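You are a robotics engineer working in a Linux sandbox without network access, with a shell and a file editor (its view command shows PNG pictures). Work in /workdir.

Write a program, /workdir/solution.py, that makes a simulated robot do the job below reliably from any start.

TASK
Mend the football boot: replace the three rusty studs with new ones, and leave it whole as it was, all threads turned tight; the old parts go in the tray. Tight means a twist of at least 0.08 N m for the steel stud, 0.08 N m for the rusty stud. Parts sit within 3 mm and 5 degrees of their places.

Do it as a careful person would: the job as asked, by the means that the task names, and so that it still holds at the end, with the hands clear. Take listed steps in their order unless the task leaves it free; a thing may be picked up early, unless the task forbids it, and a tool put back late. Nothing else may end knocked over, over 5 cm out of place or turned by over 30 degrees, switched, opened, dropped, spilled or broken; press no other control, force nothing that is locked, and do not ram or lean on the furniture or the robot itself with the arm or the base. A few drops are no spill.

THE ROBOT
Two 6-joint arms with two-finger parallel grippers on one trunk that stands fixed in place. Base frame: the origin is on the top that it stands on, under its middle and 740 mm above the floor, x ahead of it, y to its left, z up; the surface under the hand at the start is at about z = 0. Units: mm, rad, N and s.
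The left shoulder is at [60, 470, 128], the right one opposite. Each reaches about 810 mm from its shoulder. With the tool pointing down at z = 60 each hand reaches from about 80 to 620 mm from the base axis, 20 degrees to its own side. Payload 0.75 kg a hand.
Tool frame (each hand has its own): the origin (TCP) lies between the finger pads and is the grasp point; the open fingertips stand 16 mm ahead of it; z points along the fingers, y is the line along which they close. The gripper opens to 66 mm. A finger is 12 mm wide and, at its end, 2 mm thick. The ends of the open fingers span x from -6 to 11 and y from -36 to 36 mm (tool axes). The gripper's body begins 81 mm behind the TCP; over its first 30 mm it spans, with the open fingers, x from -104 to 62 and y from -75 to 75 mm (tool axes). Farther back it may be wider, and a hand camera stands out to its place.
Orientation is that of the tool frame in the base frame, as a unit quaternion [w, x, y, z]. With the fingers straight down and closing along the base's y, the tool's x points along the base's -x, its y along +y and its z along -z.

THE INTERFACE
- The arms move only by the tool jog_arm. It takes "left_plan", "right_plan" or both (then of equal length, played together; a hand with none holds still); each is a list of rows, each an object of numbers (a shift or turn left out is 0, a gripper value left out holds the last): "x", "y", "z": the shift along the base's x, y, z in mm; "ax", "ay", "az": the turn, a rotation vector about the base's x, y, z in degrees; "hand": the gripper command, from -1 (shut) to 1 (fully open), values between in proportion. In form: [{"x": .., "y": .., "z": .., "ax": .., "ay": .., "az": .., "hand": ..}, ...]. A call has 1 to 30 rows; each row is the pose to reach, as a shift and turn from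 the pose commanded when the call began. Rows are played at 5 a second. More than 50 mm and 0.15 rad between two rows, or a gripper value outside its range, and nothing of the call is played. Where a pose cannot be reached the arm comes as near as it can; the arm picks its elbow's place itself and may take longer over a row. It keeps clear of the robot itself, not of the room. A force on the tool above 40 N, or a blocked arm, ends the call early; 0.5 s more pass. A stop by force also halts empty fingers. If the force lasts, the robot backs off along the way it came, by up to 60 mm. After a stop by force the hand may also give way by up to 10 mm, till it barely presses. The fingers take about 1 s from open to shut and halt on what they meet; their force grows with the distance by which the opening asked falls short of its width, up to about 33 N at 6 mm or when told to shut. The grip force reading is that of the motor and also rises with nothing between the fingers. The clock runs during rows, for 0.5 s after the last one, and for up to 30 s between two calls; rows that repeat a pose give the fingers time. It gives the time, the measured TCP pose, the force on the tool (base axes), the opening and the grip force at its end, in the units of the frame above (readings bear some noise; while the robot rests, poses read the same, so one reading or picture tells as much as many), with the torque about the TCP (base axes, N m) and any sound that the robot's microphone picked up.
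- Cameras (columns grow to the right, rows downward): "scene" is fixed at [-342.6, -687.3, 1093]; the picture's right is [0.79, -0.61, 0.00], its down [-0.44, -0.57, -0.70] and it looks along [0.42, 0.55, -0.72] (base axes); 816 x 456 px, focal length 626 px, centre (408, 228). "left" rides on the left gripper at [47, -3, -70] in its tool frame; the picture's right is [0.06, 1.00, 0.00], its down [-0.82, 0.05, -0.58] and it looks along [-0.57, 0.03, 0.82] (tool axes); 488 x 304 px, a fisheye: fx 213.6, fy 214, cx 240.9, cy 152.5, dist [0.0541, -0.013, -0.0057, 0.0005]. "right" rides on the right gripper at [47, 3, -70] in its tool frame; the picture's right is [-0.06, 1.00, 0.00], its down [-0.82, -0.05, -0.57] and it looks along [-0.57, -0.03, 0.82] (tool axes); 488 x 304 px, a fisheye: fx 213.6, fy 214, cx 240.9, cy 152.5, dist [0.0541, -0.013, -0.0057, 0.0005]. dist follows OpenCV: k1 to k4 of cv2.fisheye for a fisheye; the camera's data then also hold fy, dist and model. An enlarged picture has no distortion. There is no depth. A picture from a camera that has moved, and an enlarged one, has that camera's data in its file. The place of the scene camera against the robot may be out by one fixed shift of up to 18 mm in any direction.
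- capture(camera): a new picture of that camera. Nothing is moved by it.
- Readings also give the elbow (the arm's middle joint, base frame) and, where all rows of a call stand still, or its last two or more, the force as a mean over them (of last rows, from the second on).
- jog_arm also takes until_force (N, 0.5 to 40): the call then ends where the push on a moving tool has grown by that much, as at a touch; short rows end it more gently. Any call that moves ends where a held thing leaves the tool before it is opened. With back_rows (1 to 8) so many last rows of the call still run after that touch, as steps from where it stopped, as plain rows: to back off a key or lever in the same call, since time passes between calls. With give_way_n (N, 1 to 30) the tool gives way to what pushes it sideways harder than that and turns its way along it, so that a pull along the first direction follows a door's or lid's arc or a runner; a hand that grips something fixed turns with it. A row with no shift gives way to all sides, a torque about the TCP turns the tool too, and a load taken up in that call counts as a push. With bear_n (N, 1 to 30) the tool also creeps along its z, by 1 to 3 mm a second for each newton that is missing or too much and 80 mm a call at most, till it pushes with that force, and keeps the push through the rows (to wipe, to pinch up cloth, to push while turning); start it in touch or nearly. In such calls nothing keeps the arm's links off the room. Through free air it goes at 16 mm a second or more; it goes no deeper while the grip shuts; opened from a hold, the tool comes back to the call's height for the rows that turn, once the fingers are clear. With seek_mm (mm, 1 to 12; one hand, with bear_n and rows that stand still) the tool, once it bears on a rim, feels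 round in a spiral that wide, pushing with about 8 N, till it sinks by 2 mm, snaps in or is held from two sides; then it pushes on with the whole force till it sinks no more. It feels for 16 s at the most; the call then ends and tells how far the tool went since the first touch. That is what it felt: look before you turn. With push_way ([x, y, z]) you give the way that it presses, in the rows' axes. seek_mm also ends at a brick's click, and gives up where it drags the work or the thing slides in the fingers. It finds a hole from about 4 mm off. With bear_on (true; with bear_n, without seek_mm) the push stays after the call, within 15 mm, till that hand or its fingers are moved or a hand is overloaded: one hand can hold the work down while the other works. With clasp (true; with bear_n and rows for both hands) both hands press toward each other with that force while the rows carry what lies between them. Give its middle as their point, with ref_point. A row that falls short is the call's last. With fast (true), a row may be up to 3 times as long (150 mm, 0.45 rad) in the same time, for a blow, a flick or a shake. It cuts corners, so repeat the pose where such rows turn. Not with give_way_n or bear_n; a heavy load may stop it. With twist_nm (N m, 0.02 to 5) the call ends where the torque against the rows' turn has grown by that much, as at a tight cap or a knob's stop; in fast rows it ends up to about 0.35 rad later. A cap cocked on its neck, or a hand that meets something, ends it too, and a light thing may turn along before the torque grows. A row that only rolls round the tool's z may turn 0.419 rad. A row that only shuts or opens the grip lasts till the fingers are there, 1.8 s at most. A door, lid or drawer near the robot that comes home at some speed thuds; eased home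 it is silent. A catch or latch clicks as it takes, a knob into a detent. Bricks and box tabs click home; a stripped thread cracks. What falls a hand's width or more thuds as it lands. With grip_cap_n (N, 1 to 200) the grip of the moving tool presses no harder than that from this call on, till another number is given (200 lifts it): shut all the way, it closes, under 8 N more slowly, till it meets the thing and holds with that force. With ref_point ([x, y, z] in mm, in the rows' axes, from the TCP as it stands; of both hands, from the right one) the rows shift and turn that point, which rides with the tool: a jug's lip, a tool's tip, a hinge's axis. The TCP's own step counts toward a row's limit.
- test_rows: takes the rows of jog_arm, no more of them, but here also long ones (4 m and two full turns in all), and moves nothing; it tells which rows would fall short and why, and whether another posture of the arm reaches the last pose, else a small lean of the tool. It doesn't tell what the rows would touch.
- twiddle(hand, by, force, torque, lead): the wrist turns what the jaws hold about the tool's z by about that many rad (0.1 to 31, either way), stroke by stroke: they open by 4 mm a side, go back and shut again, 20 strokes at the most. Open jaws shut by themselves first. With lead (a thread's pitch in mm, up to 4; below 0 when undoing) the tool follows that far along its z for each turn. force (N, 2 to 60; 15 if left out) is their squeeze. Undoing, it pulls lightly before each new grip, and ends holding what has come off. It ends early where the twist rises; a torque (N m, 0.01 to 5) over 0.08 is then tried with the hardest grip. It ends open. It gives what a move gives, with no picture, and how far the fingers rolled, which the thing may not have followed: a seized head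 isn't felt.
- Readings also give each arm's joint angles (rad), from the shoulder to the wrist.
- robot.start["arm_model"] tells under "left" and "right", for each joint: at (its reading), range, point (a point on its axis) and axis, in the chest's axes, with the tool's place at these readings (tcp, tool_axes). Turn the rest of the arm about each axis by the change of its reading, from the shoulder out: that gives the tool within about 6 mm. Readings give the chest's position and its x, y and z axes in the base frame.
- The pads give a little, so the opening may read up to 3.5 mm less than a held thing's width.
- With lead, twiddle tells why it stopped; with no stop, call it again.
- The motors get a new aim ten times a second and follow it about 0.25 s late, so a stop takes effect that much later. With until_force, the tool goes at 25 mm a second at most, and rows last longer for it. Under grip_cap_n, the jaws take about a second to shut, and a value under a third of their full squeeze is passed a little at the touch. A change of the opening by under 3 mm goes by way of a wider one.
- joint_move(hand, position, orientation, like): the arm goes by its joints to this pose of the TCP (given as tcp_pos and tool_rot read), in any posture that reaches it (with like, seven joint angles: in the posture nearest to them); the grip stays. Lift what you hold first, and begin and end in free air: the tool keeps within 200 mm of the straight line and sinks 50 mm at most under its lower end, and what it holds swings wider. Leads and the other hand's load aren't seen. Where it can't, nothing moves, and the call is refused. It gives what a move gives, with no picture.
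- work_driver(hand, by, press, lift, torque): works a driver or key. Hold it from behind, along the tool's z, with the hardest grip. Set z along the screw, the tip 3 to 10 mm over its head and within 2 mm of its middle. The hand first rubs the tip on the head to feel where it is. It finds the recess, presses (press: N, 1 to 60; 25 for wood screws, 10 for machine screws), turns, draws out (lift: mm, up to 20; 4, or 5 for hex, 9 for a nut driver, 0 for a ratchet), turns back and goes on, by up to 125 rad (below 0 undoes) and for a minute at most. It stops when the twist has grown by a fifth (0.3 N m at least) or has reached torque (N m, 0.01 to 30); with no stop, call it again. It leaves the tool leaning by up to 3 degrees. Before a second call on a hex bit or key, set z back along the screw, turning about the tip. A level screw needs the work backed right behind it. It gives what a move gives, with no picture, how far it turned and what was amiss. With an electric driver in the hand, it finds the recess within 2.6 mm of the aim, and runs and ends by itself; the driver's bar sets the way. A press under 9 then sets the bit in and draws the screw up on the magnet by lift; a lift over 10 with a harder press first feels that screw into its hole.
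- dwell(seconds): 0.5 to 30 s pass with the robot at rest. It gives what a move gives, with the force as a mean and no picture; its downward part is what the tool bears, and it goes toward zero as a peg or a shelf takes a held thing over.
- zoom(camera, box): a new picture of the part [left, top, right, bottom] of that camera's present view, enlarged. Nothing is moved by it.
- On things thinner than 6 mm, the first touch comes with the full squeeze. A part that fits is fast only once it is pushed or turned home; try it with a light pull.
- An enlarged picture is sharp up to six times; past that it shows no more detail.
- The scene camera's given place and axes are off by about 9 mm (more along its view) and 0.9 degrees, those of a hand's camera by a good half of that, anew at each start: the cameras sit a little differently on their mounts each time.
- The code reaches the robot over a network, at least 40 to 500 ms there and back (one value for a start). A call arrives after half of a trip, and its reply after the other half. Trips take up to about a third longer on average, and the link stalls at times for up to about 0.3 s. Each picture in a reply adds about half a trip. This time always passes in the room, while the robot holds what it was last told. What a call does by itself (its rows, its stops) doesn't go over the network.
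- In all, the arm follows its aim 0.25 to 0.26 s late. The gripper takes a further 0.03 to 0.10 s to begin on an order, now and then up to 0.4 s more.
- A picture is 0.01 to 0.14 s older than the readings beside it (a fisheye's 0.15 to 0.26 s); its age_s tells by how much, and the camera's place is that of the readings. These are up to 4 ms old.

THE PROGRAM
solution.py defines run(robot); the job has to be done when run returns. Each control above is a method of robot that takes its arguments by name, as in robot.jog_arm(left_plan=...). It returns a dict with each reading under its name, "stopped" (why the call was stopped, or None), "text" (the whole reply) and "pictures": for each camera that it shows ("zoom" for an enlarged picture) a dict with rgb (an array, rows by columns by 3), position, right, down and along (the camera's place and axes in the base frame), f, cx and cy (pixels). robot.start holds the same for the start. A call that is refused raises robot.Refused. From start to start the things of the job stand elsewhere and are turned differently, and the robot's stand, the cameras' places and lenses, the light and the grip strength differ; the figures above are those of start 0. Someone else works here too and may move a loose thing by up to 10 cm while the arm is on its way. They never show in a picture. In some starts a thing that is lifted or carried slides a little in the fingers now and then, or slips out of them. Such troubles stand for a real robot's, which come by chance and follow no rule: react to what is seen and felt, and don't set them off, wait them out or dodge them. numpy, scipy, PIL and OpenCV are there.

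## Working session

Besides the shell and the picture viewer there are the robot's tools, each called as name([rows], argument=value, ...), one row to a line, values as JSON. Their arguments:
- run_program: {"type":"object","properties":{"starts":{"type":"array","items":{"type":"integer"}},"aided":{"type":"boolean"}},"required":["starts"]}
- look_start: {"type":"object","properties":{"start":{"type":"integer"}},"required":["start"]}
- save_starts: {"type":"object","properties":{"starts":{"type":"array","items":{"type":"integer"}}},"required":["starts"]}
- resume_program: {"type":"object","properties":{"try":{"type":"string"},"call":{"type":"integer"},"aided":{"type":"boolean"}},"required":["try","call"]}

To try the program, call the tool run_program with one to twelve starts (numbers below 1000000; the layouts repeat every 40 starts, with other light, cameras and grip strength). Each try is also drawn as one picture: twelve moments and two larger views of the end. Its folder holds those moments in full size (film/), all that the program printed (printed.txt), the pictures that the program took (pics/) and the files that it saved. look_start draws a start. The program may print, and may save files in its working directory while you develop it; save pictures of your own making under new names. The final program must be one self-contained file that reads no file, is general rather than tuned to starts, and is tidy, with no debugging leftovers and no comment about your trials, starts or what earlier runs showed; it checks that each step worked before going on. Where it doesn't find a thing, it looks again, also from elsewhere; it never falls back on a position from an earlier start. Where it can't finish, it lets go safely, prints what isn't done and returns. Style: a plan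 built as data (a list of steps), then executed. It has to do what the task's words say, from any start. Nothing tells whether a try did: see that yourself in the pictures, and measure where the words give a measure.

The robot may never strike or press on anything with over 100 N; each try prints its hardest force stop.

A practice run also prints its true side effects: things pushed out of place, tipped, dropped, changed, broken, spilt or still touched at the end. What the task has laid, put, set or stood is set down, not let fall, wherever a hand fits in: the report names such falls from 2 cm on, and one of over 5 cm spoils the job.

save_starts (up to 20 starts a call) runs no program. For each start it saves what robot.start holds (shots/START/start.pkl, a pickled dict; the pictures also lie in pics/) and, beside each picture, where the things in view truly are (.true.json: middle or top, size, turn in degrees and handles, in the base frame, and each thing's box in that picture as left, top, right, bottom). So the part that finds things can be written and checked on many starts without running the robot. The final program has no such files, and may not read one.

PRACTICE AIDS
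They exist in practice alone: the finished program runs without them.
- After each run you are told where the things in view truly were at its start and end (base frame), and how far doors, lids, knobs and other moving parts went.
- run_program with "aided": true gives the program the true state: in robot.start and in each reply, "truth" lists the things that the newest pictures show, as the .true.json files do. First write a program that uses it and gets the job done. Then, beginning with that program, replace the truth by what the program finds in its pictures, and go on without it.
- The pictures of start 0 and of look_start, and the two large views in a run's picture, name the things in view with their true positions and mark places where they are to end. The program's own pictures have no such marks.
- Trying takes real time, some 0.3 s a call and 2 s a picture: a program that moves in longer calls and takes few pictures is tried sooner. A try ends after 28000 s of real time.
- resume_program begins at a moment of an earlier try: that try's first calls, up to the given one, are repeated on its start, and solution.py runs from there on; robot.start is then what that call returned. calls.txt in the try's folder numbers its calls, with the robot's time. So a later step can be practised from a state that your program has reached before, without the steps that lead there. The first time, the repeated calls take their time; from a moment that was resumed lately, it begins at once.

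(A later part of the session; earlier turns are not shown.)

run_program(starts=[1000,1041,1082,1123,1164,1205,1246,1287,1328,1369,1410,1451])

```text
start 1000: the program ran to its end; ended at 973 s after 639 calls; force stops 0; side effects: none; picture: runs/049_start1000/film.png
truly, at the start (base frame, mm): steel stud middle [169.0, 110.0, 164.0], turned -90.0 degrees; steel stud middle [245.0, -118.0, 13.0], turned 5.0 degrees; steel stud middle [97.0, -140.0, 13.0], turned -70.0 degrees; steel stud middle [218.0, -25.0, 164.0], turned -90.0 degrees; steel stud middle [168.0, -80.0, 164.0], turned -90.0 degrees; steel stud middle [266.0, -153.0, 13.0], turned -178.0 degrees; rusty stud middle [211.0, 110.0, 164.0], turned -90.0 degrees; rusty stud middle [163.0, -25.0, 164.0], turned -90.0 degrees; rusty stud middle [217.0, -80.0, 164.0], turned -90.0 degrees; scrap tray top [240.0, 240.0, 4.0], turned 160.0 degrees; leaflet middle [430.0, -102.0, 133.0], turned -83.0 degrees; tray middle [240.0, 240.0, 14.0], turned 160.0 degrees
truly, at the end (base frame, mm): steel stud middle [169.0, 110.0, 164.0], turned -90.0 degrees; steel stud middle [211.0, 110.0, 164.0], turned -12.0 degrees; steel stud middle [163.0, -25.0, 164.0], turned 34.0 degrees; steel stud middle [218.0, -25.0, 164.0], turned -90.0 degrees; steel stud middle [168.0, -80.0, 164.0], turned -90.0 degrees; steel stud middle [217.0, -80.0, 164.0], turned -22.0 degrees; rusty stud middle [209.0, 250.0, 17.0], turned 64.0 degrees; rusty stud middle [241.0, 240.0, 17.0], turned -169.0 degrees; rusty stud middle [272.0, 228.0, 17.0], turned 106.0 degrees; scrap tray top [240.0, 240.0, 4.0], turned 160.0 degrees; tray middle [240.0, 240.0, 14.0], turned 160.0 degrees
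Done: the new studs are tight, the old ones in the tray

start 1041: the program ran to its end; ended at 1205 s after 697 calls; force stops 0; side effects: none; picture: runs/049_start1041/film.png
truly, at the start (base frame, mm): steel stud middle [219.0, 60.0, 164.0], turned -90.0 degrees; steel stud middle [165.0, -383.0, 10.0], turned 77.0 degrees; steel stud middle [224.0, -223.0, 13.0], turned 12.0 degrees; steel stud middle [268.0, -75.0, 164.0], turned -90.0 degrees; steel stud middle [218.0, -130.0, 164.0], turned -90.0 degrees; steel stud middle [125.0, -188.0, 13.0], turned 91.0 degrees; rusty stud middle [261.0, 60.0, 164.0], turned -90.0 degrees; rusty stud middle [213.0, -75.0, 164.0], turned -90.0 degrees; rusty stud middle [267.0, -130.0, 164.0], turned -90.0 degrees; scrap tray top [221.0, 183.0, 4.0], turned 6.0 degrees; leaflet middle [465.0, -217.0, 133.0], turned -88.0 degrees; tray middle [221.0, 183.0, 14.0], turned 6.0 degrees
truly, at the end (base frame, mm): steel stud middle [219.0, 60.0, 164.0], turned -90.0 degrees; steel stud middle [213.0, -75.0, 164.0], turned -46.0 degrees; steel stud middle [267.0, -130.0, 164.0], turned 107.0 degrees; steel stud middle [268.0, -75.0, 164.0], turned -90.0 degrees; steel stud middle [218.0, -130.0, 164.0], turned -90.0 degrees; steel stud middle [261.0, 60.0, 164.0], turned 54.0 degrees; rusty stud middle [187.0, 180.0, 17.0], turned 78.0 degrees; rusty stud middle [222.0, 168.0, 13.0], turned -5.0 degrees; rusty stud middle [239.0, 184.0, 14.0], turned -148.0 degrees; scrap tray top [221.0, 184.0, 4.0], turned 6.0 degrees; leaflet middle [465.0, -217.0, 133.0], turned -88.0 degrees; tray middle [221.0, 184.0, 14.0], turned 6.0 degrees
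Planning anew: a stud lies otherwise than it seemed
Done: the new studs are tight, the old ones in the tray

start 1082: the program ran to its end; ended at 1181 s after 623 calls; force stops 0; side effects: none; picture: runs/049_start1082/film.png
truly, at the start (base frame, mm): steel stud middle [219.0, 110.0, 164.0], turned -90.0 degrees; steel stud middle [183.0, -385.0, 13.0], turned 41.0 degrees; steel stud middle [122.0, -163.0, 13.0], turned -22.0 degrees; steel stud middle [268.0, -25.0, 164.0], turned -90.0 degrees; steel stud middle [218.0, -80.0, 164.0], turned -90.0 degrees; steel stud middle [132.0, -79.0, 13.0], turned 132.0 degrees; rusty stud middle [261.0, 110.0, 164.0], turned -90.0 degrees; rusty stud middle [213.0, -25.0, 164.0], turned -90.0 degrees; rusty stud middle [267.0, -80.0, 164.0], turned -90.0 degrees; scrap tray top [246.0, 287.0, 4.0], turned -97.0 degrees; tray middle [246.0, 287.0, 14.0], turned -97.0 degrees; leaflet middle [462.0, -327.0, 133.0], turned -106.0 degrees
truly, at the end (base frame, mm): steel stud middle [219.0, 110.0, 164.0], turned -90.0 degrees; steel stud middle [267.0, -80.0, 164.0], turned -99.0 degrees; steel stud middle [213.0, -25.0, 164.0], turned 91.0 degrees; steel stud middle [268.0, -25.0, 164.0], turned -90.0 degrees; steel stud middle [218.0, -80.0, 164.0], turned -90.0 degrees; steel stud middle [261.0, 110.0, 164.0], turned 54.0 degrees; rusty stud middle [250.0, 321.0, 17.0], turned -21.0 degrees; rusty stud middle [246.0, 287.0, 17.0], turned -83.0 degrees; rusty stud middle [239.0, 238.0, 13.0], turned -7.0 degrees; scrap tray top [246.0, 286.0, 4.0], turned -97.0 degrees; leaflet middle [462.0, -327.0, 133.0], turned -106.0 degrees; tray middle [246.0, 286.0, 14.0], turned -97.0 degrees
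Planning anew: the fingers do not get to the stud
Done: the new studs are tight, the old ones in the tray

start 1123: the program ran to its end; ended at 932 s after 582 calls; force stops 0; side effects: none; picture: runs/049_start1123/film.png
truly, at the start (base frame, mm): steel stud middle [269.0, 110.0, 164.0], turned -90.0 degrees; steel stud middle [409.0, -55.0, 13.0], turned 55.0 degrees; steel stud middle [216.0, -61.0, 13.0], turned -85.0 degrees; steel stud middle [318.0, -25.0, 164.0], turned -90.0 degrees; steel stud middle [268.0, -80.0, 164.0], turned -90.0 degrees; steel stud middle [246.0, -370.0, 13.0], turned 126.0 degrees; rusty stud middle [311.0, 110.0, 164.0], turned -90.0 degrees; rusty stud middle [263.0, -25.0, 164.0], turned -90.0 degrees; rusty stud middle [317.0, -80.0, 164.0], turned -90.0 degrees; scrap tray top [153.0, 101.0, 4.0], turned -153.0 degrees; tray middle [153.0, 101.0, 14.0], turned -153.0 degrees; leaflet middle [570.0, -188.0, 133.0], turned -88.0 degrees
truly, at the end (base frame, mm): steel stud middle [269.0, 110.0, 164.0], turned -90.0 degrees; steel stud middle [263.0, -25.0, 164.0], turned 173.0 degrees; steel stud middle [311.0, 110.0, 164.0], turned -143.0 degrees; steel stud middle [318.0, -25.0, 164.0], turned -90.0 degrees; steel stud middle [268.0, -80.0, 164.0], turned -90.0 degrees; steel stud middle [317.0, -80.0, 164.0], turned 85.0 degrees; rusty stud middle [168.0, 114.0, 14.0], turned 37.0 degrees; rusty stud middle [144.0, 108.0, 14.0], turned 21.0 degrees; rusty stud middle [122.0, 80.0, 14.0], turned -58.0 degrees; scrap tray top [154.0, 103.0, 4.0], turned -153.0 degrees
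Done: the new studs are tight, the old ones in the tray

start 1164: the program ran to its end; ended at 960 s after 629 calls; force stops 0; side effects: none; picture: runs/049_start1164/film.png
truly, at the start (base frame, mm): steel stud middle [169.0, 110.0, 164.0], turned -90.0 degrees; steel stud middle [89.0, -241.0, 13.0], turned -81.0 degrees; steel stud middle [290.0, -162.0, 13.0], turned 42.0 degrees; steel stud middle [218.0, -25.0, 164.0], turned -90.0 degrees; steel stud middle [168.0, -80.0, 164.0], turned -90.0 degrees; steel stud middle [98.0, -86.0, 13.0], turned -125.0 degrees; rusty stud middle [211.0, 110.0, 164.0], turned -90.0 degrees; rusty stud middle [163.0, -25.0, 164.0], turned -90.0 degrees; rusty stud middle [217.0, -80.0, 164.0], turned -90.0 degrees; scrap tray top [233.0, 302.0, 4.0], turned -73.0 degrees; leaflet middle [479.0, -218.0, 133.0], turned -97.0 degrees; tray middle [233.0, 302.0, 14.0], turned -73.0 degrees
truly, at the end (base frame, mm): steel stud middle [169.0, 110.0, 164.0], turned -90.0 degrees; steel stud middle [163.0, -25.0, 164.0], turned 24.0 degrees; steel stud middle [217.0, -80.0, 164.0], turned -152.0 degrees; steel stud middle [218.0, -25.0, 164.0], turned -90.0 degrees; steel stud middle [168.0, -80.0, 164.0], turned -90.0 degrees; steel stud middle [211.0, 110.0, 164.0], turned -141.0 degrees; rusty stud middle [244.0, 268.0, 17.0], turned -176.0 degrees; rusty stud middle [233.0, 300.0, 17.0], turned -65.0 degrees; rusty stud middle [225.0, 333.0, 17.0], turned -30.0 degrees; scrap tray top [234.0, 301.0, 4.0], turned -73.0 degrees; tray middle [234.0, 301.0, 14.0], turned -73.0 degrees; leaflet middle [479.0, -218.0, 133.0], turned -97.0 degrees
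Done: the new studs are tight, the old ones in the tray

start 1205: the program ran to its end; ended at 1047 s after 612 calls; force stops 0; side effects: none; picture: runs/049_start1205/film.png
truly, at the start (base frame, mm): steel stud middle [269.0, 60.0, 164.0], turned -90.0 degrees; steel stud middle [416.0, -74.0, 13.0], turned 47.0 degrees; steel stud middle [297.0, -436.0, 13.0], turned 72.0 degrees; steel stud middle [318.0, -75.0, 164.0], turned -90.0 degrees; steel stud middle [268.0, -130.0, 164.0], turned -90.0 degrees; steel stud middle [407.0, -385.0, 10.0], turned -126.0 degrees; rusty stud middle [311.0, 60.0, 164.0], turned -90.0 degrees; rusty stud middle [263.0, -75.0, 164.0], turned -90.0 degrees; rusty stud middle [317.0, -130.0, 164.0], turned -90.0 degrees; scrap tray top [213.0, 212.0, 4.0], turned -87.0 degrees; tray middle [213.0, 212.0, 14.0], turned -87.0 degrees; leaflet middle [557.0, -253.0, 133.0], turned -92.0 degrees
truly, at the end (base frame, mm): steel stud middle [269.0, 60.0, 164.0], turned -90.0 degrees; steel stud middle [263.0, -75.0, 164.0], turned 153.0 degrees; steel stud middle [317.0, -130.0, 164.0], turned 15.0 degrees; steel stud middle [318.0, -75.0, 164.0], turned -90.0 degrees; steel stud middle [268.0, -130.0, 164.0], turned -90.0 degrees; steel stud middle [311.0, 60.0, 164.0], turned 74.0 degrees; rusty stud middle [197.0, 227.0, 17.0], turned 57.0 degrees; rusty stud middle [222.0, 181.0, 14.0], turned 4.0 degrees; rusty stud middle [234.0, 212.0, 15.0], turned 3.0 degrees; scrap tray top [214.0, 211.0, 4.0], turned -87.0 degrees; tray middle [214.0, 211.0, 14.0], turned -87.0 degrees; leaflet middle [557.0, -253.0, 133.0], turned -92.0 degrees
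Done: the new studs are tight, the old ones in the tray

start 1246: the program ran to its end; ended at 1059 s after 709 calls; force stops 0; side effects: none; picture: runs/049_start1246/film.png
truly, at the start (base frame, mm): steel stud middle [219.0, 60.0, 164.0], turned -90.0 degrees; steel stud middle [178.0, -231.0, 13.0], turned -108.0 degrees; steel stud middle [151.0, -32.0, 13.0], turned 135.0 degrees; steel stud middle [268.0, -75.0, 164.0], turned -90.0 degrees; steel stud middle [218.0, -130.0, 164.0], turned -90.0 degrees; steel stud middle [134.0, -183.0, 13.0], turned -170.0 degrees; rusty stud middle [261.0, 60.0, 164.0], turned -90.0 degrees; rusty stud middle [213.0, -75.0, 164.0], turned -90.0 degrees; rusty stud middle [267.0, -130.0, 164.0], turned -90.0 degrees; scrap tray top [302.0, 175.0, 4.0], turned 6.0 degrees; leaflet middle [491.0, -173.0, 133.0], turned -108.0 degrees; tray middle [302.0, 175.0, 14.0], turned 6.0 degrees
truly, at the end (base frame, mm): steel stud middle [219.0, 60.0, 164.0], turned -90.0 degrees; steel stud middle [267.0, -130.0, 164.0], turned -28.0 degrees; steel stud middle [261.0, 60.0, 164.0], turned -83.0 degrees; steel stud middle [268.0, -75.0, 164.0], turned -90.0 degrees; steel stud middle [218.0, -130.0, 164.0], turned -90.0 degrees; steel stud middle [213.0, -75.0, 164.0], turned 143.0 degrees; rusty stud middle [285.0, 191.0, 17.0], turned 4.0 degrees; rusty stud middle [295.0, 162.0, 14.0], turned 148.0 degrees; rusty stud middle [328.0, 207.0, 14.0], turned -170.0 degrees; scrap tray top [302.0, 176.0, 4.0], turned 6.0 degrees; leaflet middle [491.0, -173.0, 133.0], turned -108.0 degrees; tray middle [302.0, 176.0, 14.0], turned 6.0 degrees
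Planning anew: the stud has slipped out of the fingers
Done: the new studs are tight, the old ones in the tray

start 1287: the program ran to its end; ended at 1005 s after 698 calls; force stops 0; side effects: none; picture: runs/049_start1287/film.png
truly, at the start (base frame, mm): steel stud middle [269.0, 10.0, 164.0], turned -90.0 degrees; steel stud middle [309.0, -484.0, 13.0], turned -106.0 degrees; steel stud middle [189.0, -207.0, 13.0], turned -94.0 degrees; steel stud middle [318.0, -125.0, 164.0], turned -90.0 degrees; steel stud middle [268.0, -180.0, 164.0], turned -90.0 degrees; steel stud middle [227.0, -330.0, 13.0], turned 95.0 degrees; rusty stud middle [311.0, 10.0, 164.0], turned -90.0 degrees; rusty stud middle [263.0, -125.0, 164.0], turned -90.0 degrees; rusty stud middle [317.0, -180.0, 164.0], turned -90.0 degrees; scrap tray top [354.0, 213.0, 4.0], turned -96.0 degrees; leaflet middle [506.0, -341.0, 133.0], turned -90.0 degrees; tray middle [354.0, 213.0, 14.0], turned -96.0 degrees
truly, at the end (base frame, mm): steel stud middle [269.0, 10.0, 164.0], turned -90.0 degrees; steel stud middle [263.0, -125.0, 164.0], turned 66.0 degrees; steel stud middle [317.0, -180.0, 164.0], turned 8.0 degrees; steel stud middle [318.0, -125.0, 164.0], turned -90.0 degrees; steel stud middle [268.0, -180.0, 164.0], turned -90.0 degrees; steel stud middle [311.0, 10.0, 164.0], turned 173.0 degrees; rusty stud middle [354.0, 216.0, 17.0], turned -115.0 degrees; rusty stud middle [344.0, 192.0, 14.0], turned -171.0 degrees; rusty stud middle [354.0, 260.0, 14.0], turned -2.0 degrees; scrap tray top [353.0, 215.0, 4.0], turned -96.0 degrees; leaflet middle [506.0, -341.0, 133.0], turned -90.0 degrees; tray middle [353.0, 215.0, 14.0], turned -96.0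 degrees
Done: the new studs are tight, the old ones in the tray

start 1328: the program ran to its end; ended at 1062 s after 622 calls; force stops 0; side effects: none; picture: runs/049_start1328/film.png
truly, at the start (base frame, mm): steel stud middle [219.0, 210.0, 164.0], turned -90.0 degrees; steel stud middle [317.0, 103.0, 13.0], turned 21.0 degrees; steel stud middle [133.0, -248.0, 13.0], turned 133.0 degrees; steel stud middle [268.0, 75.0, 164.0], turned -90.0 degrees; steel stud middle [218.0, 20.0, 164.0], turned -90.0 degrees; steel stud middle [185.0, -53.0, 13.0], turned -9.0 degrees; rusty stud middle [261.0, 210.0, 164.0], turned -90.0 degrees; rusty stud middle [213.0, 75.0, 164.0], turned -90.0 degrees; rusty stud middle [267.0, 20.0, 164.0], turned -90.0 degrees; scrap tray top [239.0, 364.0, 4.0], turned -79.0 degrees; tray middle [239.0, 364.0, 14.0], turned -79.0 degrees; leaflet middle [509.0, -180.0, 133.0], turned -100.0 degrees
truly, at the end (base frame, mm): steel stud middle [219.0, 210.0, 164.0], turned -90.0 degrees; steel stud middle [213.0, 75.0, 164.0], turned 46.0 degrees; steel stud middle [267.0, 20.0, 164.0], turned 61.0 degrees; steel stud middle [268.0, 75.0, 164.0], turned -90.0 degrees; steel stud middle [218.0, 20.0, 164.0], turned -90.0 degrees; steel stud middle [261.0, 210.0, 164.0], turned 160.0 degrees; rusty stud middle [239.0, 346.0, 14.0], turned 37.0 degrees; rusty stud middle [238.0, 412.0, 14.0], turned 7.0 degrees; rusty stud middle [235.0, 371.0, 15.0], turned -63.0 degrees; scrap tray top [240.0, 363.0, 4.0], turned -80.0 degrees; tray middle [240.0, 363.0, 14.0], turned -80.0 degrees; leaflet middle [509.0, -180.0, 133.0], turned -100.0 degrees
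Planning anew: a stud is not where it was
Done: the new studs are tight, the old ones in the tray

start 1369: the program ran to its end; ended at 1013 s after 689 calls; force stops 0; side effects: none; picture: runs/049_start1369/film.png
truly, at the start (base frame, mm): steel stud middle [219.0, 60.0, 164.0], turned -90.0 degrees; steel stud middle [115.0, -173.0, 13.0], turned -90.0 degrees; steel stud middle [357.0, -82.0, 13.0], turned -142.0 degrees; steel stud middle [268.0, -75.0, 164.0], turned -90.0 degrees; steel stud middle [218.0, -130.0, 164.0], turned -90.0 degrees; steel stud middle [201.0, -165.0, 13.0], turned -178.0 degrees; rusty stud middle [261.0, 60.0, 164.0], turned -90.0 degrees; rusty stud middle [213.0, -75.0, 164.0], turned -90.0 degrees; rusty stud middle [267.0, -130.0, 164.0], turned -90.0 degrees; scrap tray top [205.0, 170.0, 4.0], turned 37.0 degrees; tray middle [205.0, 170.0, 14.0], turned 37.0 degrees; leaflet middle [478.0, -400.0, 133.0], turned -82.0 degrees
truly, at the end (base frame, mm): steel stud middle [219.0, 60.0, 164.0], turned -90.0 degrees; steel stud middle [267.0, -130.0, 164.0], turned 103.0 degrees; steel stud middle [213.0, -75.0, 164.0], turned -125.0 degrees; steel stud middle [268.0, -75.0, 164.0], turned -90.0 degrees; steel stud middle [218.0, -130.0, 164.0], turned -90.0 degrees; steel stud middle [261.0, 60.0, 164.0], turned -117.0 degrees; rusty stud middle [189.0, 167.0, 14.0], turned 161.0 degrees; rusty stud middle [220.0, 217.0, 14.0], turned 57.0 degrees; rusty stud middle [231.0, 164.0, 17.0], turned -169.0 degrees; scrap tray top [205.0, 169.0, 4.0], turned 37.0 degrees; leaflet middle [478.0, -400.0, 133.0], turned -82.0 degrees; tray middle [205.0, 169.0, 14.0], turned 37.0 degrees
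Planning anew: the stud has slipped out of the fingers
Done: the new studs are tight, the old ones in the tray

start 1410: the program ran to its end; ended at 1190 s after 644 calls; force stops 0; side effects: none; picture: runs/049_start1410/film.png
truly, at the start (base frame, mm): steel stud middle [169.0, 110.0, 164.0], turned -90.0 degrees; steel stud middle [257.0, -173.0, 13.0], turned -39.0 degrees; steel stud middle [84.0, -107.0, 13.0], turned -174.0 degrees; steel stud middle [218.0, -25.0, 164.0], turned -90.0 degrees; steel stud middle [168.0, -80.0, 164.0], turned -90.0 degrees; steel stud middle [95.0, -272.0, 10.0], turned 36.0 degrees; rusty stud middle [211.0, 110.0, 164.0], turned -90.0 degrees; rusty stud middle [163.0, -25.0, 164.0], turned -90.0 degrees; rusty stud middle [217.0, -80.0, 164.0], turned -90.0 degrees; scrap tray top [17.0, 174.0, 4.0], turned 12.0 degrees; leaflet middle [469.0, -300.0, 133.0], turned -99.0 degrees; tray middle [17.0, 174.0, 14.0], turned 12.0 degrees
truly, at the end (base frame, mm): steel stud middle [169.0, 110.0, 164.0], turned -90.0 degrees; steel stud middle [163.0, -25.0, 164.0], turned 51.0 degrees; steel stud middle [211.0, 110.0, 164.0], turned -4.0 degrees; steel stud middle [218.0, -25.0, 164.0], turned -90.0 degrees; steel stud middle [168.0, -80.0, 164.0], turned -90.0 degrees; steel stud middle [217.0, -80.0, 164.0], turned -70.0 degrees; rusty stud middle [52.0, 183.0, 17.0], turned 94.0 degrees; rusty stud middle [-3.0, 189.0, 17.0], turned 11.0 degrees; rusty stud middle [27.0, 164.0, 14.0], turned 28.0 degrees; scrap tray top [17.0, 176.0, 4.0], turned 12.0 degrees; leaflet middle [469.0, -300.0, 133.0], turned -99.0 degrees
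Planning anew: the stud has slipped out of the fingers
Planning anew: a stud is not where it was
Planning anew: the right arm finds no free way
Done: the new studs are tight, the old ones in the tray

start 1451: the program ran to its end; ended at 918 s after 617 calls; force stops 0; side effects: none; picture: runs/049_start1451/film.png
truly, at the start (base frame, mm): steel stud middle [269.0, 160.0, 164.0], turned -90.0 degrees; steel stud middle [194.0, -318.0, 13.0], turned -176.0 degrees; steel stud middle [217.0, -255.0, 9.0], turned -87.0 degrees; steel stud middle [318.0, 25.0, 164.0], turned -90.0 degrees; steel stud middle [268.0, -30.0, 164.0], turned -90.0 degrees; steel stud middle [380.0, -108.0, 13.0], turned 179.0 degrees; rusty stud middle [311.0, 160.0, 164.0], turned -90.0 degrees; rusty stud middle [263.0, 25.0, 164.0], turned -90.0 degrees; rusty stud middle [317.0, -30.0, 164.0], turned -90.0 degrees; scrap tray top [310.0, 314.0, 4.0], turned -126.0 degrees; tray middle [310.0, 314.0, 14.0], turned -126.0 degrees; leaflet middle [579.0, -120.0, 133.0], turned -85.0 degrees
truly, at the end (base frame, mm): steel stud middle [269.0, 160.0, 164.0], turned -90.0 degrees; steel stud middle [317.0, -30.0, 164.0], turned 42.0 degrees; steel stud middle [311.0, 160.0, 164.0], turned -126.0 degrees; steel stud middle [318.0, 25.0, 164.0], turned -90.0 degrees; steel stud middle [268.0, -30.0, 164.0], turned -90.0 degrees; steel stud middle [263.0, 25.0, 164.0], turned 166.0 degrees; rusty stud middle [290.0, 287.0, 17.0], turned 105.0 degrees; rusty stud middle [309.0, 316.0, 17.0], turned -102.0 degrees; rusty stud middle [335.0, 354.0, 14.0], turned 148.0 degrees; scrap tray top [310.0, 314.0, 4.0], turned -126.0 degrees; tray middle [310.0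, 314.0, 14.0], turned -126.0 degrees
Done: the new studs are tight, the old ones in the tray
```

```bash
cd /workdir; ls runs/049_start1410 runs/049_start1410/pics | head -20; for s in 1246 1369 1410; do echo == $s; grep -n -i -e "left the tool" -e stop runs/049_start$s/calls.txt | grep -v -i "twist\|as was asked" | cut -c1-220 | head; done; head -5 runs/049_start1410/calls.txt | cut -c1-250
```

```text
runs/049_start1410:
calls.txt
film
film.png
pics
printed.txt
solution.py

runs/049_start1410/pics:
000_left.json
000_left.png
000_right.json
000_right.png
000_scene.json
000_scene.png
010_zoom.json
010_zoom.png
013_zoom.json
013_zoom.png
016_zoom.json
== 1246
== 1369
== 1410
1 0.9 s joint_move
2 2.0 s jog_arm
3 5.7 s jog_arm
4 6.8 s joint_move
5 7.9 s jog_arm
```

View /workdir/runs/049_start1410/film.png

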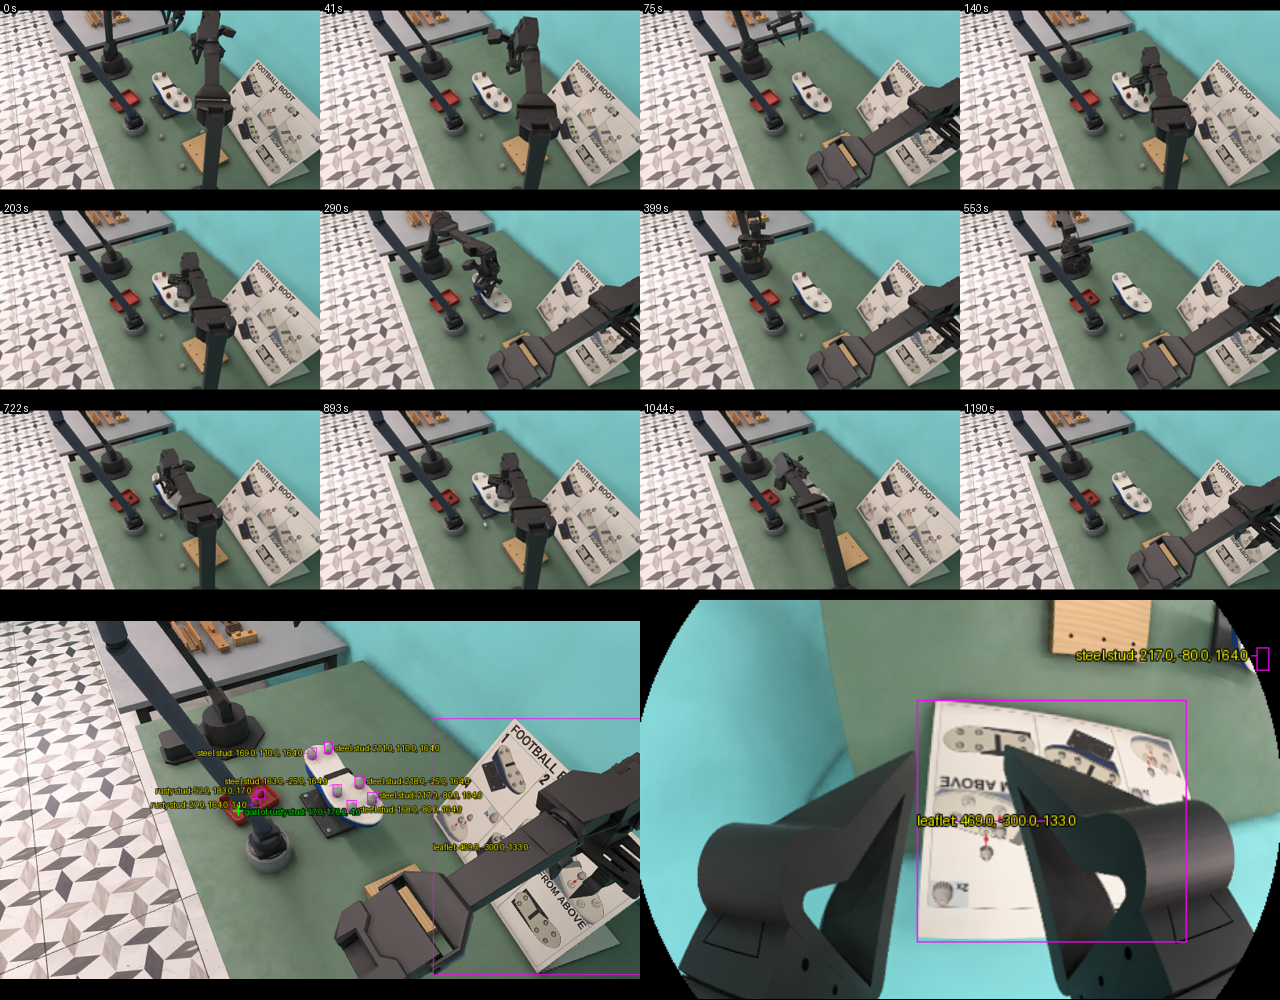

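run_program(starts=[1492,1533,1574,1615,1656,1697,1738,1779,1820,1861,1902,1943])

```text
start 1492: the program ran to its end; ended at 996 s after 673 calls; force stops 0; side effects: none; picture: runs/050_start1492/film.png
truly, at the start (base frame, mm): steel stud middle [269.0, 110.0, 164.0], turned -90.0 degrees; steel stud middle [283.0, -143.0, 13.0], turned 55.0 degrees; steel stud middle [297.0, -397.0, 13.0], turned 68.0 degrees; steel stud middle [318.0, -25.0, 164.0], turned -90.0 degrees; steel stud middle [268.0, -80.0, 164.0], turned -90.0 degrees; steel stud middle [195.0, -71.0, 13.0], turned -117.0 degrees; rusty stud middle [311.0, 110.0, 164.0], turned -90.0 degrees; rusty stud middle [263.0, -25.0, 164.0], turned -90.0 degrees; rusty stud middle [317.0, -80.0, 164.0], turned -90.0 degrees; scrap tray top [210.0, 257.0, 4.0], turned -89.0 degrees; leaflet middle [614.0, -153.0, 133.0], turned -87.0 degrees; tray middle [210.0, 257.0, 14.0], turned -89.0 degrees
truly, at the end (base frame, mm): steel stud middle [269.0, 110.0, 164.0], turned -90.0 degrees; steel stud middle [311.0, 110.0, 164.0], turned 61.0 degrees; steel stud middle [317.0, -80.0, 164.0], turned 102.0 degrees; steel stud middle [318.0, -25.0, 164.0], turned -90.0 degrees; steel stud middle [268.0, -80.0, 164.0], turned -90.0 degrees; steel stud middle [263.0, -25.0, 164.0], turned 28.0 degrees; rusty stud middle [191.0, 272.0, 17.0], turned 74.0 degrees; rusty stud middle [226.0, 255.0, 14.0], turned -92.0 degrees; rusty stud middle [212.0, 208.0, 14.0], turned -179.0 degrees; scrap tray top [210.0, 256.0, 4.0], turned -89.0 degrees; tray middle [210.0, 256.0, 14.0], turned -89.0 degrees
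Planning anew: a stud is not where it was
Done: the new studs are tight, the old ones in the tray

start 1533: the program ran to its end; ended at 1005 s after 672 calls; force stops 0; side effects: none; picture: runs/050_start1533/film.png
truly, at the start (base frame, mm): steel stud middle [219.0, 60.0, 164.0], turned -90.0 degrees; steel stud middle [306.0, 62.0, 13.0], turned -128.0 degrees; steel stud middle [184.0, -218.0, 13.0], turned -60.0 degrees; steel stud middle [268.0, -75.0, 164.0], turned -90.0 degrees; steel stud middle [218.0, -130.0, 164.0], turned -90.0 degrees; steel stud middle [139.0, -359.0, 13.0], turned 115.0 degrees; rusty stud middle [261.0, 60.0, 164.0], turned -90.0 degrees; rusty stud middle [213.0, -75.0, 164.0], turned -90.0 degrees; rusty stud middle [267.0, -130.0, 164.0], turned -90.0 degrees; scrap tray top [173.0, 245.0, 4.0], turned -112.0 degrees; leaflet middle [461.0, -205.0, 133.0], turned -73.0 degrees; tray middle [173.0, 245.0, 14.0], turned -112.0 degrees
truly, at the end (base frame, mm): steel stud middle [219.0, 60.0, 164.0], turned -90.0 degrees; steel stud middle [261.0, 60.0, 164.0], turned 31.0 degrees; steel stud middle [267.0, -130.0, 164.0], turned 13.0 degrees; steel stud middle [268.0, -75.0, 164.0], turned -90.0 degrees; steel stud middle [218.0, -130.0, 164.0], turned -90.0 degrees; steel stud middle [213.0, -75.0, 164.0], turned 142.0 degrees; rusty stud middle [182.0, 226.0, 17.0], turned -132.0 degrees; rusty stud middle [158.0, 249.0, 14.0], turned -93.0 degrees; rusty stud middle [210.0, 259.0, 14.0], turned 70.0 degrees; scrap tray top [173.0, 244.0, 4.0], turned -112.0 degrees; leaflet middle [461.0, -205.0, 133.0], turned -73.0 degrees; tray middle [173.0, 244.0, 14.0], turned -112.0 degrees
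Done: the new studs are tight, the old ones in the tray

start 1574: the program ran to its end; ended at 1075 s after 680 calls; force stops 0; side effects: none; picture: runs/050_start1574/film.png
truly, at the start (base frame, mm): steel stud middle [269.0, 110.0, 164.0], turned -90.0 degrees; steel stud middle [216.0, -297.0, 13.0], turned 65.0 degrees; steel stud middle [318.0, -25.0, 164.0], turned -90.0 degrees; steel stud middle [268.0, -80.0, 164.0], turned -90.0 degrees; steel stud middle [200.0, -173.0, 13.0], turned -168.0 degrees; rusty stud middle [311.0, 110.0, 164.0], turned -90.0 degrees; rusty stud middle [263.0, -25.0, 164.0], turned -90.0 degrees; rusty stud middle [317.0, -80.0, 164.0], turned -90.0 degrees; scrap tray top [208.0, 275.0, 4.0], turned -121.0 degrees; tray middle [208.0, 275.0, 14.0], turned -121.0 degrees; leaflet middle [554.0, -313.0, 133.0], turned -85.0 degrees
truly, at the end (base frame, mm): steel stud middle [269.0, 110.0, 164.0], turned -90.0 degrees; steel stud middle [311.0, 110.0, 164.0], turned 22.0 degrees; steel stud middle [317.0, -80.0, 164.0], turned 28.0 degrees; steel stud middle [318.0, -25.0, 164.0], turned -90.0 degrees; steel stud middle [268.0, -80.0, 164.0], turned -90.0 degrees; steel stud middle [263.0, -25.0, 164.0], turned -36.0 degrees; rusty stud middle [208.0, 277.0, 14.0], turned -155.0 degrees; rusty stud middle [235.0, 253.0, 13.0], turned 109.0 degrees; rusty stud middle [196.0, 246.0, 14.0], turned 67.0 degrees; scrap tray top [208.0, 275.0, 4.0], turned -121.0 degrees; tray middle [208.0, 275.0, 14.0], turned -121.0 degrees; leaflet middle [554.0, -313.0, 133.0], turned -85.0 degrees
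Planning anew: a stud is not where it was
Done: the new studs are tight, the old ones in the tray

start 1615: the program ran to its end; ended at 1181 s after 702 calls; force stops 0; side effects: none; picture: runs/050_start1615/film.png
truly, at the start (base frame, mm): steel stud middle [269.0, 110.0, 164.0], turned -90.0 degrees; steel stud middle [405.0, -252.0, 10.0], turned -83.0 degrees; steel stud middle [207.0, -4.0, 13.0], turned -112.0 degrees; steel stud middle [318.0, -25.0, 164.0], turned -90.0 degrees; steel stud middle [268.0, -80.0, 164.0], turned -90.0 degrees; steel stud middle [374.0, -124.0, 13.0], turned 119.0 degrees; rusty stud middle [311.0, 110.0, 164.0], turned -90.0 degrees; rusty stud middle [263.0, -25.0, 164.0], turned -90.0 degrees; rusty stud middle [317.0, -80.0, 164.0], turned -90.0 degrees; scrap tray top [423.0, 117.0, 4.0], turned 0.0 degrees; tray middle [423.0, 117.0, 14.0], turned 0.0 degrees; leaflet middle [546.0, -198.0, 133.0], turned -95.0 degrees
truly, at the end (base frame, mm): steel stud middle [269.0, 110.0, 164.0], turned -90.0 degrees; steel stud middle [317.0, -80.0, 164.0], turned -1.0 degrees; steel stud middle [311.0, 110.0, 164.0], turned 108.0 degrees; steel stud middle [318.0, -25.0, 164.0], turned -90.0 degrees; steel stud middle [268.0, -80.0, 164.0], turned -90.0 degrees; steel stud middle [263.0, -25.0, 164.0], turned -5.0 degrees; rusty stud middle [456.0, 119.0, 17.0], turned -121.0 degrees; rusty stud middle [425.0, 98.0, 14.0], turned -170.0 degrees; rusty stud middle [430.0, 148.0, 14.0], turned 171.0 degrees; scrap tray top [423.0, 116.0, 4.0], turned 1.0 degrees; leaflet middle [546.0, -198.0, 133.0], turned -95.0 degrees
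Done: the new studs are tight, the old ones in the tray

start 1656: the program ran to its end; ended at 1088 s after 659 calls; force stops 0; side effects: none; picture: runs/050_start1656/film.png
truly, at the start (base frame, mm): steel stud middle [219.0, 160.0, 164.0], turned -90.0 degrees; steel stud middle [151.0, -305.0, 13.0], turned -116.0 degrees; steel stud middle [171.0, -265.0, 13.0], turned -37.0 degrees; steel stud middle [268.0, 25.0, 164.0], turned -90.0 degrees; steel stud middle [218.0, -30.0, 164.0], turned -90.0 degrees; steel stud middle [347.0, -108.0, 13.0], turned -70.0 degrees; rusty stud middle [261.0, 160.0, 164.0], turned -90.0 degrees; rusty stud middle [213.0, 25.0, 164.0], turned -90.0 degrees; rusty stud middle [267.0, -30.0, 164.0], turned -90.0 degrees; scrap tray top [230.0, 341.0, 4.0], turned -113.0 degrees; tray middle [230.0, 341.0, 14.0], turned -113.0 degrees; leaflet middle [508.0, -213.0, 133.0], turned -81.0 degrees
truly, at the end (base frame, mm): steel stud middle [219.0, 160.0, 164.0], turned -90.0 degrees; steel stud middle [261.0, 160.0, 164.0], turned -6.0 degrees; steel stud middle [213.0, 25.0, 164.0], turned -56.0 degrees; steel stud middle [268.0, 25.0, 164.0], turned -90.0 degrees; steel stud middle [218.0, -30.0, 164.0], turned -90.0 degrees; steel stud middle [267.0, -30.0, 164.0], turned -95.0 degrees; rusty stud middle [243.0, 374.0, 17.0], turned -61.0 degrees; rusty stud middle [239.0, 322.0, 17.0], turned -129.0 degrees; rusty stud middle [212.0, 346.0, 14.0], turned 85.0 degrees; scrap tray top [230.0, 340.0, 4.0], turned -113.0 degrees; tray middle [230.0, 340.0, 14.0], turned -113.0 degrees; leaflet middle [508.0, -213.0, 133.0], turned -81.0 degrees
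Planning anew: the stud has slipped out of the fingers
Done: the new studs are tight, the old ones in the tray

start 1697: the program ran to its end; ended at 987 s after 651 calls; force stops 0; side effects: none; picture: runs/050_start1697/film.png
truly, at the start (base frame, mm): steel stud middle [269.0, 110.0, 164.0], turned -90.0 degrees; steel stud middle [222.0, -238.0, 13.0], turned -12.0 degrees; steel stud middle [318.0, -25.0, 164.0], turned -90.0 degrees; steel stud middle [268.0, -80.0, 164.0], turned -90.0 degrees; steel stud middle [185.0, -268.0, 9.0], turned 87.0 degrees; rusty stud middle [311.0, 110.0, 164.0], turned -90.0 degrees; rusty stud middle [263.0, -25.0, 164.0], turned -90.0 degrees; rusty stud middle [317.0, -80.0, 164.0], turned -90.0 degrees; scrap tray top [292.0, 309.0, 4.0], turned -125.0 degrees; tray middle [292.0, 309.0, 14.0], turned -125.0 degrees; leaflet middle [578.0, -256.0, 133.0], turned -91.0 degrees
truly, at the end (base frame, mm): steel stud middle [269.0, 110.0, 164.0], turned -90.0 degrees; steel stud middle [317.0, -80.0, 164.0], turned -50.0 degrees; steel stud middle [263.0, -25.0, 164.0], turned 61.0 degrees; steel stud middle [318.0, -25.0, 164.0], turned -90.0 degrees; steel stud middle [268.0, -80.0, 164.0], turned -90.0 degrees; steel stud middle [311.0, 110.0, 164.0], turned 177.0 degrees; rusty stud middle [317.0, 313.0, 17.0], turned -163.0 degrees; rusty stud middle [290.0, 329.0, 14.0], turned -170.0 degrees; rusty stud middle [281.0, 294.0, 14.0], turned 64.0 degrees; scrap tray top [293.0, 309.0, 4.0], turned -125.0 degrees; tray middle [293.0, 309.0, 14.0], turned -125.0 degrees; leaflet middle [578.0, -256.0, 133.0], turned -91.0 degrees
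Done: the new studs are tight, the old ones in the tray

start 1738: the program ran to its end; ended at 1087 s after 712 calls; force stops 0; side effects: none; picture: runs/050_start1738/film.png
truly, at the start (base frame, mm): steel stud middle [269.0, 10.0, 164.0], turned -90.0 degrees; steel stud middle [228.0, -363.0, 13.0], turned -16.0 degrees; steel stud middle [219.0, -15.0, 13.0], turned 41.0 degrees; steel stud middle [318.0, -125.0, 164.0], turned -90.0 degrees; steel stud middle [268.0, -180.0, 164.0], turned -90.0 degrees; steel stud middle [170.0, -225.0, 13.0], turned -167.0 degrees; rusty stud middle [311.0, 10.0, 164.0], turned -90.0 degrees; rusty stud middle [263.0, -125.0, 164.0], turned -90.0 degrees; rusty stud middle [317.0, -180.0, 164.0], turned -90.0 degrees; scrap tray top [357.0, 159.0, 4.0], turned -64.0 degrees; leaflet middle [530.0, -321.0, 133.0], turned -104.0 degrees; tray middle [357.0, 159.0, 14.0], turned -64.0 degrees
truly, at the end (base frame, mm): steel stud middle [269.0, 10.0, 164.0], turned -90.0 degrees; steel stud middle [263.0, -125.0, 164.0], turned -119.0 degrees; steel stud middle [311.0, 10.0, 164.0], turned -25.0 degrees; steel stud middle [318.0, -125.0, 164.0], turned -90.0 degrees; steel stud middle [268.0, -180.0, 164.0], turned -90.0 degrees; steel stud middle [317.0, -180.0, 164.0], turned -23.0 degrees; rusty stud middle [371.0, 128.0, 17.0], turned 176.0 degrees; rusty stud middle [371.0, 159.0, 14.0], turned 91.0 degrees; rusty stud middle [320.0, 165.0, 14.0], turned -66.0 degrees; scrap tray top [357.0, 159.0, 4.0], turned -64.0 degrees; leaflet middle [530.0, -321.0, 133.0], turned -104.0 degrees; tray middle [357.0, 159.0, 14.0], turned -64.0 degrees
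Planning anew: the fingers do not get to the stud
Done: the new studs are tight, the old ones in the tray

start 1779: the program ran to its end; ended at 900 s after 567 calls; force stops 0; side effects: none; picture: runs/050_start1779/film.png
truly, at the start (base frame, mm): steel stud middle [169.0, 160.0, 164.0], turned -90.0 degrees; steel stud middle [237.0, -124.0, 13.0], turned -180.0 degrees; steel stud middle [94.0, -301.0, 13.0], turned -96.0 degrees; steel stud middle [218.0, 25.0, 164.0], turned -90.0 degrees; steel stud middle [168.0, -30.0, 164.0], turned -90.0 degrees; steel stud middle [225.0, -318.0, 13.0], turned 61.0 degrees; rusty stud middle [211.0, 160.0, 164.0], turned -90.0 degrees; rusty stud middle [163.0, 25.0, 164.0], turned -90.0 degrees; rusty stud middle [217.0, -30.0, 164.0], turned -90.0 degrees; scrap tray top [258.0, 370.0, 4.0], turned -79.0 degrees; tray middle [258.0, 370.0, 14.0], turned -79.0 degrees; leaflet middle [452.0, -108.0, 133.0], turned -80.0 degrees
truly, at the end (base frame, mm): steel stud middle [169.0, 160.0, 164.0], turned -90.0 degrees; steel stud middle [163.0, 25.0, 164.0], turned 78.0 degrees; steel stud middle [217.0, -30.0, 164.0], turned -168.0 degrees; steel stud middle [218.0, 25.0, 164.0], turned -90.0 degrees; steel stud middle [168.0, -30.0, 164.0], turned -90.0 degrees; steel stud middle [211.0, 160.0, 164.0], turned 65.0 degrees; rusty stud middle [251.0, 403.0, 17.0], turned 0.0 degrees; rusty stud middle [263.0, 337.0, 17.0], turned -171.0 degrees; rusty stud middle [257.0, 370.0, 17.0], turned -98.0 degrees; scrap tray top [258.0, 370.0, 4.0], turned -79.0 degrees; tray middle [258.0, 370.0, 14.0], turned -79.0 degrees
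Done: the new studs are tight, the old ones in the tray

start 1820: the program ran to its end; ended at 1151 s after 710 calls; force stops 0; side effects: none; picture: runs/050_start1820/film.png
truly, at the start (base frame, mm): steel stud middle [269.0, 60.0, 164.0], turned -90.0 degrees; steel stud middle [209.0, -300.0, 13.0], turned 77.0 degrees; steel stud middle [318.0, -75.0, 164.0], turned -90.0 degrees; steel stud middle [268.0, -130.0, 164.0], turned -90.0 degrees; steel stud middle [175.0, -244.0, 13.0], turned -39.0 degrees; rusty stud middle [311.0, 60.0, 164.0], turned -90.0 degrees; rusty stud middle [263.0, -75.0, 164.0], turned -90.0 degrees; rusty stud middle [317.0, -130.0, 164.0], turned -90.0 degrees; scrap tray top [410.0, 167.0, 4.0], turned -79.0 degrees; leaflet middle [510.0, -145.0, 133.0], turned -91.0 degrees; tray middle [410.0, 167.0, 14.0], turned -79.0 degrees
truly, at the end (base frame, mm): steel stud middle [269.0, 60.0, 164.0], turned -90.0 degrees; steel stud middle [311.0, 60.0, 164.0], turned 157.0 degrees; steel stud middle [263.0, -75.0, 164.0], turned -119.0 degrees; steel stud middle [318.0, -75.0, 164.0], turned -90.0 degrees; steel stud middle [268.0, -130.0, 164.0], turned -90.0 degrees; steel stud middle [317.0, -130.0, 164.0], turned 134.0 degrees; rusty stud middle [414.0, 135.0, 17.0], turned -11.0 degrees; rusty stud middle [425.0, 165.0, 14.0], turned 73.0 degrees; rusty stud middle [405.0, 185.0, 14.0], turned -76.0 degrees; scrap tray top [409.0, 168.0, 4.0], turned -79.0 degrees
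Done: the new studs are tight, the old ones in the tray

start 1861: the program ran to its end; ended at 1074 s after 622 calls; force stops 0; side effects: none; picture: runs/050_start1861/film.png
truly, at the start (base frame, mm): steel stud middle [219.0, 60.0, 164.0], turned -90.0 degrees; steel stud middle [174.0, -298.0, 13.0], turned 95.0 degrees; steel stud middle [146.0, -93.0, 13.0], turned 46.0 degrees; steel stud middle [268.0, -75.0, 164.0], turned -90.0 degrees; steel stud middle [218.0, -130.0, 164.0], turned -90.0 degrees; steel stud middle [171.0, -32.0, 13.0], turned 25.0 degrees; rusty stud middle [261.0, 60.0, 164.0], turned -90.0 degrees; rusty stud middle [213.0, -75.0, 164.0], turned -90.0 degrees; rusty stud middle [267.0, -130.0, 164.0], turned -90.0 degrees; scrap tray top [119.0, 175.0, 4.0], turned -90.0 degrees; leaflet middle [480.0, -196.0, 133.0], turned -89.0 degrees; tray middle [119.0, 175.0, 14.0], turned -90.0 degrees
truly, at the end (base frame, mm): steel stud middle [219.0, 60.0, 164.0], turned -90.0 degrees; steel stud middle [267.0, -130.0, 164.0], turned -103.0 degrees; steel stud middle [213.0, -75.0, 164.0], turned 168.0 degrees; steel stud middle [268.0, -75.0, 164.0], turned -90.0 degrees; steel stud middle [218.0, -130.0, 164.0], turned -90.0 degrees; steel stud middle [261.0, 60.0, 164.0], turned 98.0 degrees; rusty stud middle [117.0, 211.0, 17.0], turned -15.0 degrees; rusty stud middle [125.0, 178.0, 14.0], turned -2.0 degrees; rusty stud middle [130.0, 142.0, 14.0], turned -8.0 degrees; scrap tray top [119.0, 179.0, 4.0], turned -90.0 degrees; leaflet middle [480.0, -196.0, 133.0], turned -89.0 degrees
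Planning anew: the fingers do not get to the stud
Done: the new studs are tight, the old ones in the tray

start 1902: the program ran to its end; ended at 974 s after 630 calls; force stops 0; side effects: none; picture: runs/050_start1902/film.png
truly, at the start (base frame, mm): steel stud middle [219.0, 160.0, 164.0], turned -90.0 degrees; steel stud middle [172.0, 97.0, 10.0], turned 176.0 degrees; steel stud middle [125.0, 53.0, 13.0], turned -131.0 degrees; steel stud middle [268.0, 25.0, 164.0], turned -90.0 degrees; steel stud middle [218.0, -30.0, 164.0], turned -90.0 degrees; steel stud middle [304.0, -39.0, 13.0], turned 47.0 degrees; rusty stud middle [261.0, 160.0, 164.0], turned -90.0 degrees; rusty stud middle [213.0, 25.0, 164.0], turned -90.0 degrees; rusty stud middle [267.0, -30.0, 164.0], turned -90.0 degrees; scrap tray top [146.0, 273.0, 4.0], turned -113.0 degrees; tray middle [146.0, 273.0, 14.0], turned -113.0 degrees; leaflet middle [506.0, -251.0, 133.0], turned -83.0 degrees
truly, at the end (base frame, mm): steel stud middle [219.0, 160.0, 164.0], turned -90.0 degrees; steel stud middle [261.0, 160.0, 164.0], turned 31.0 degrees; steel stud middle [267.0, -30.0, 164.0], turned -6.0 degrees; steel stud middle [268.0, 25.0, 164.0], turned -90.0 degrees; steel stud middle [218.0, -30.0, 164.0], turned -90.0 degrees; steel stud middle [213.0, 25.0, 164.0], turned 7.0 degrees; rusty stud middle [133.0, 243.0, 17.0], turned 141.0 degrees; rusty stud middle [169.0, 282.0, 17.0], turned -128.0 degrees; rusty stud middle [128.0, 278.0, 14.0], turned 80.0 degrees; scrap tray top [146.0, 273.0, 4.0], turned -113.0 degrees; leaflet middle [506.0, -251.0, 133.0], turned -83.0 degrees; tray middle [146.0, 273.0, 14.0], turned -113.0 degrees
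Done: the new studs are tight, the old ones in the tray

start 1943: the program ran to its end; ended at 1061 s after 647 calls; force stops 0; side effects: none; picture: runs/050_start1943/film.png
truly, at the start (base frame, mm): steel stud middle [269.0, 60.0, 164.0], turned -90.0 degrees; steel stud middle [194.0, -224.0, 13.0], turned 20.0 degrees; steel stud middle [234.0, -283.0, 13.0], turned -36.0 degrees; steel stud middle [318.0, -75.0, 164.0], turned -90.0 degrees; steel stud middle [268.0, -130.0, 164.0], turned -90.0 degrees; steel stud middle [372.0, -417.0, 10.0], turned -1.0 degrees; rusty stud middle [311.0, 60.0, 164.0], turned -90.0 degrees; rusty stud middle [263.0, -75.0, 164.0], turned -90.0 degrees; rusty stud middle [317.0, -130.0, 164.0], turned -90.0 degrees; scrap tray top [151.0, 25.0, 4.0], turned 108.0 degrees; leaflet middle [574.0, -300.0, 133.0], turned -82.0 degrees; tray middle [151.0, 25.0, 14.0], turned 108.0 degrees
truly, at the end (base frame, mm): steel stud middle [269.0, 60.0, 164.0], turned -90.0 degrees; steel stud middle [311.0, 60.0, 164.0], turned -48.0 degrees; steel stud middle [317.0, -130.0, 164.0], turned -49.0 degrees; steel stud middle [318.0, -75.0, 164.0], turned -90.0 degrees; steel stud middle [268.0, -130.0, 164.0], turned -90.0 degrees; steel stud middle [263.0, -75.0, 164.0], turned 79.0 degrees; rusty stud middle [163.0, -6.0, 17.0], turned -173.0 degrees; rusty stud middle [140.0, 55.0, 17.0], turned -130.0 degrees; rusty stud middle [150.0, 24.0, 17.0], turned 0.0 degrees; scrap tray top [151.0, 25.0, 4.0], turned 108.0 degrees; leaflet middle [574.0, -300.0, 133.0], turned -82.0 degrees
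Planning anew: the stud has slipped out of the fingers
Done: the new studs are tight, the old ones in the tray
```

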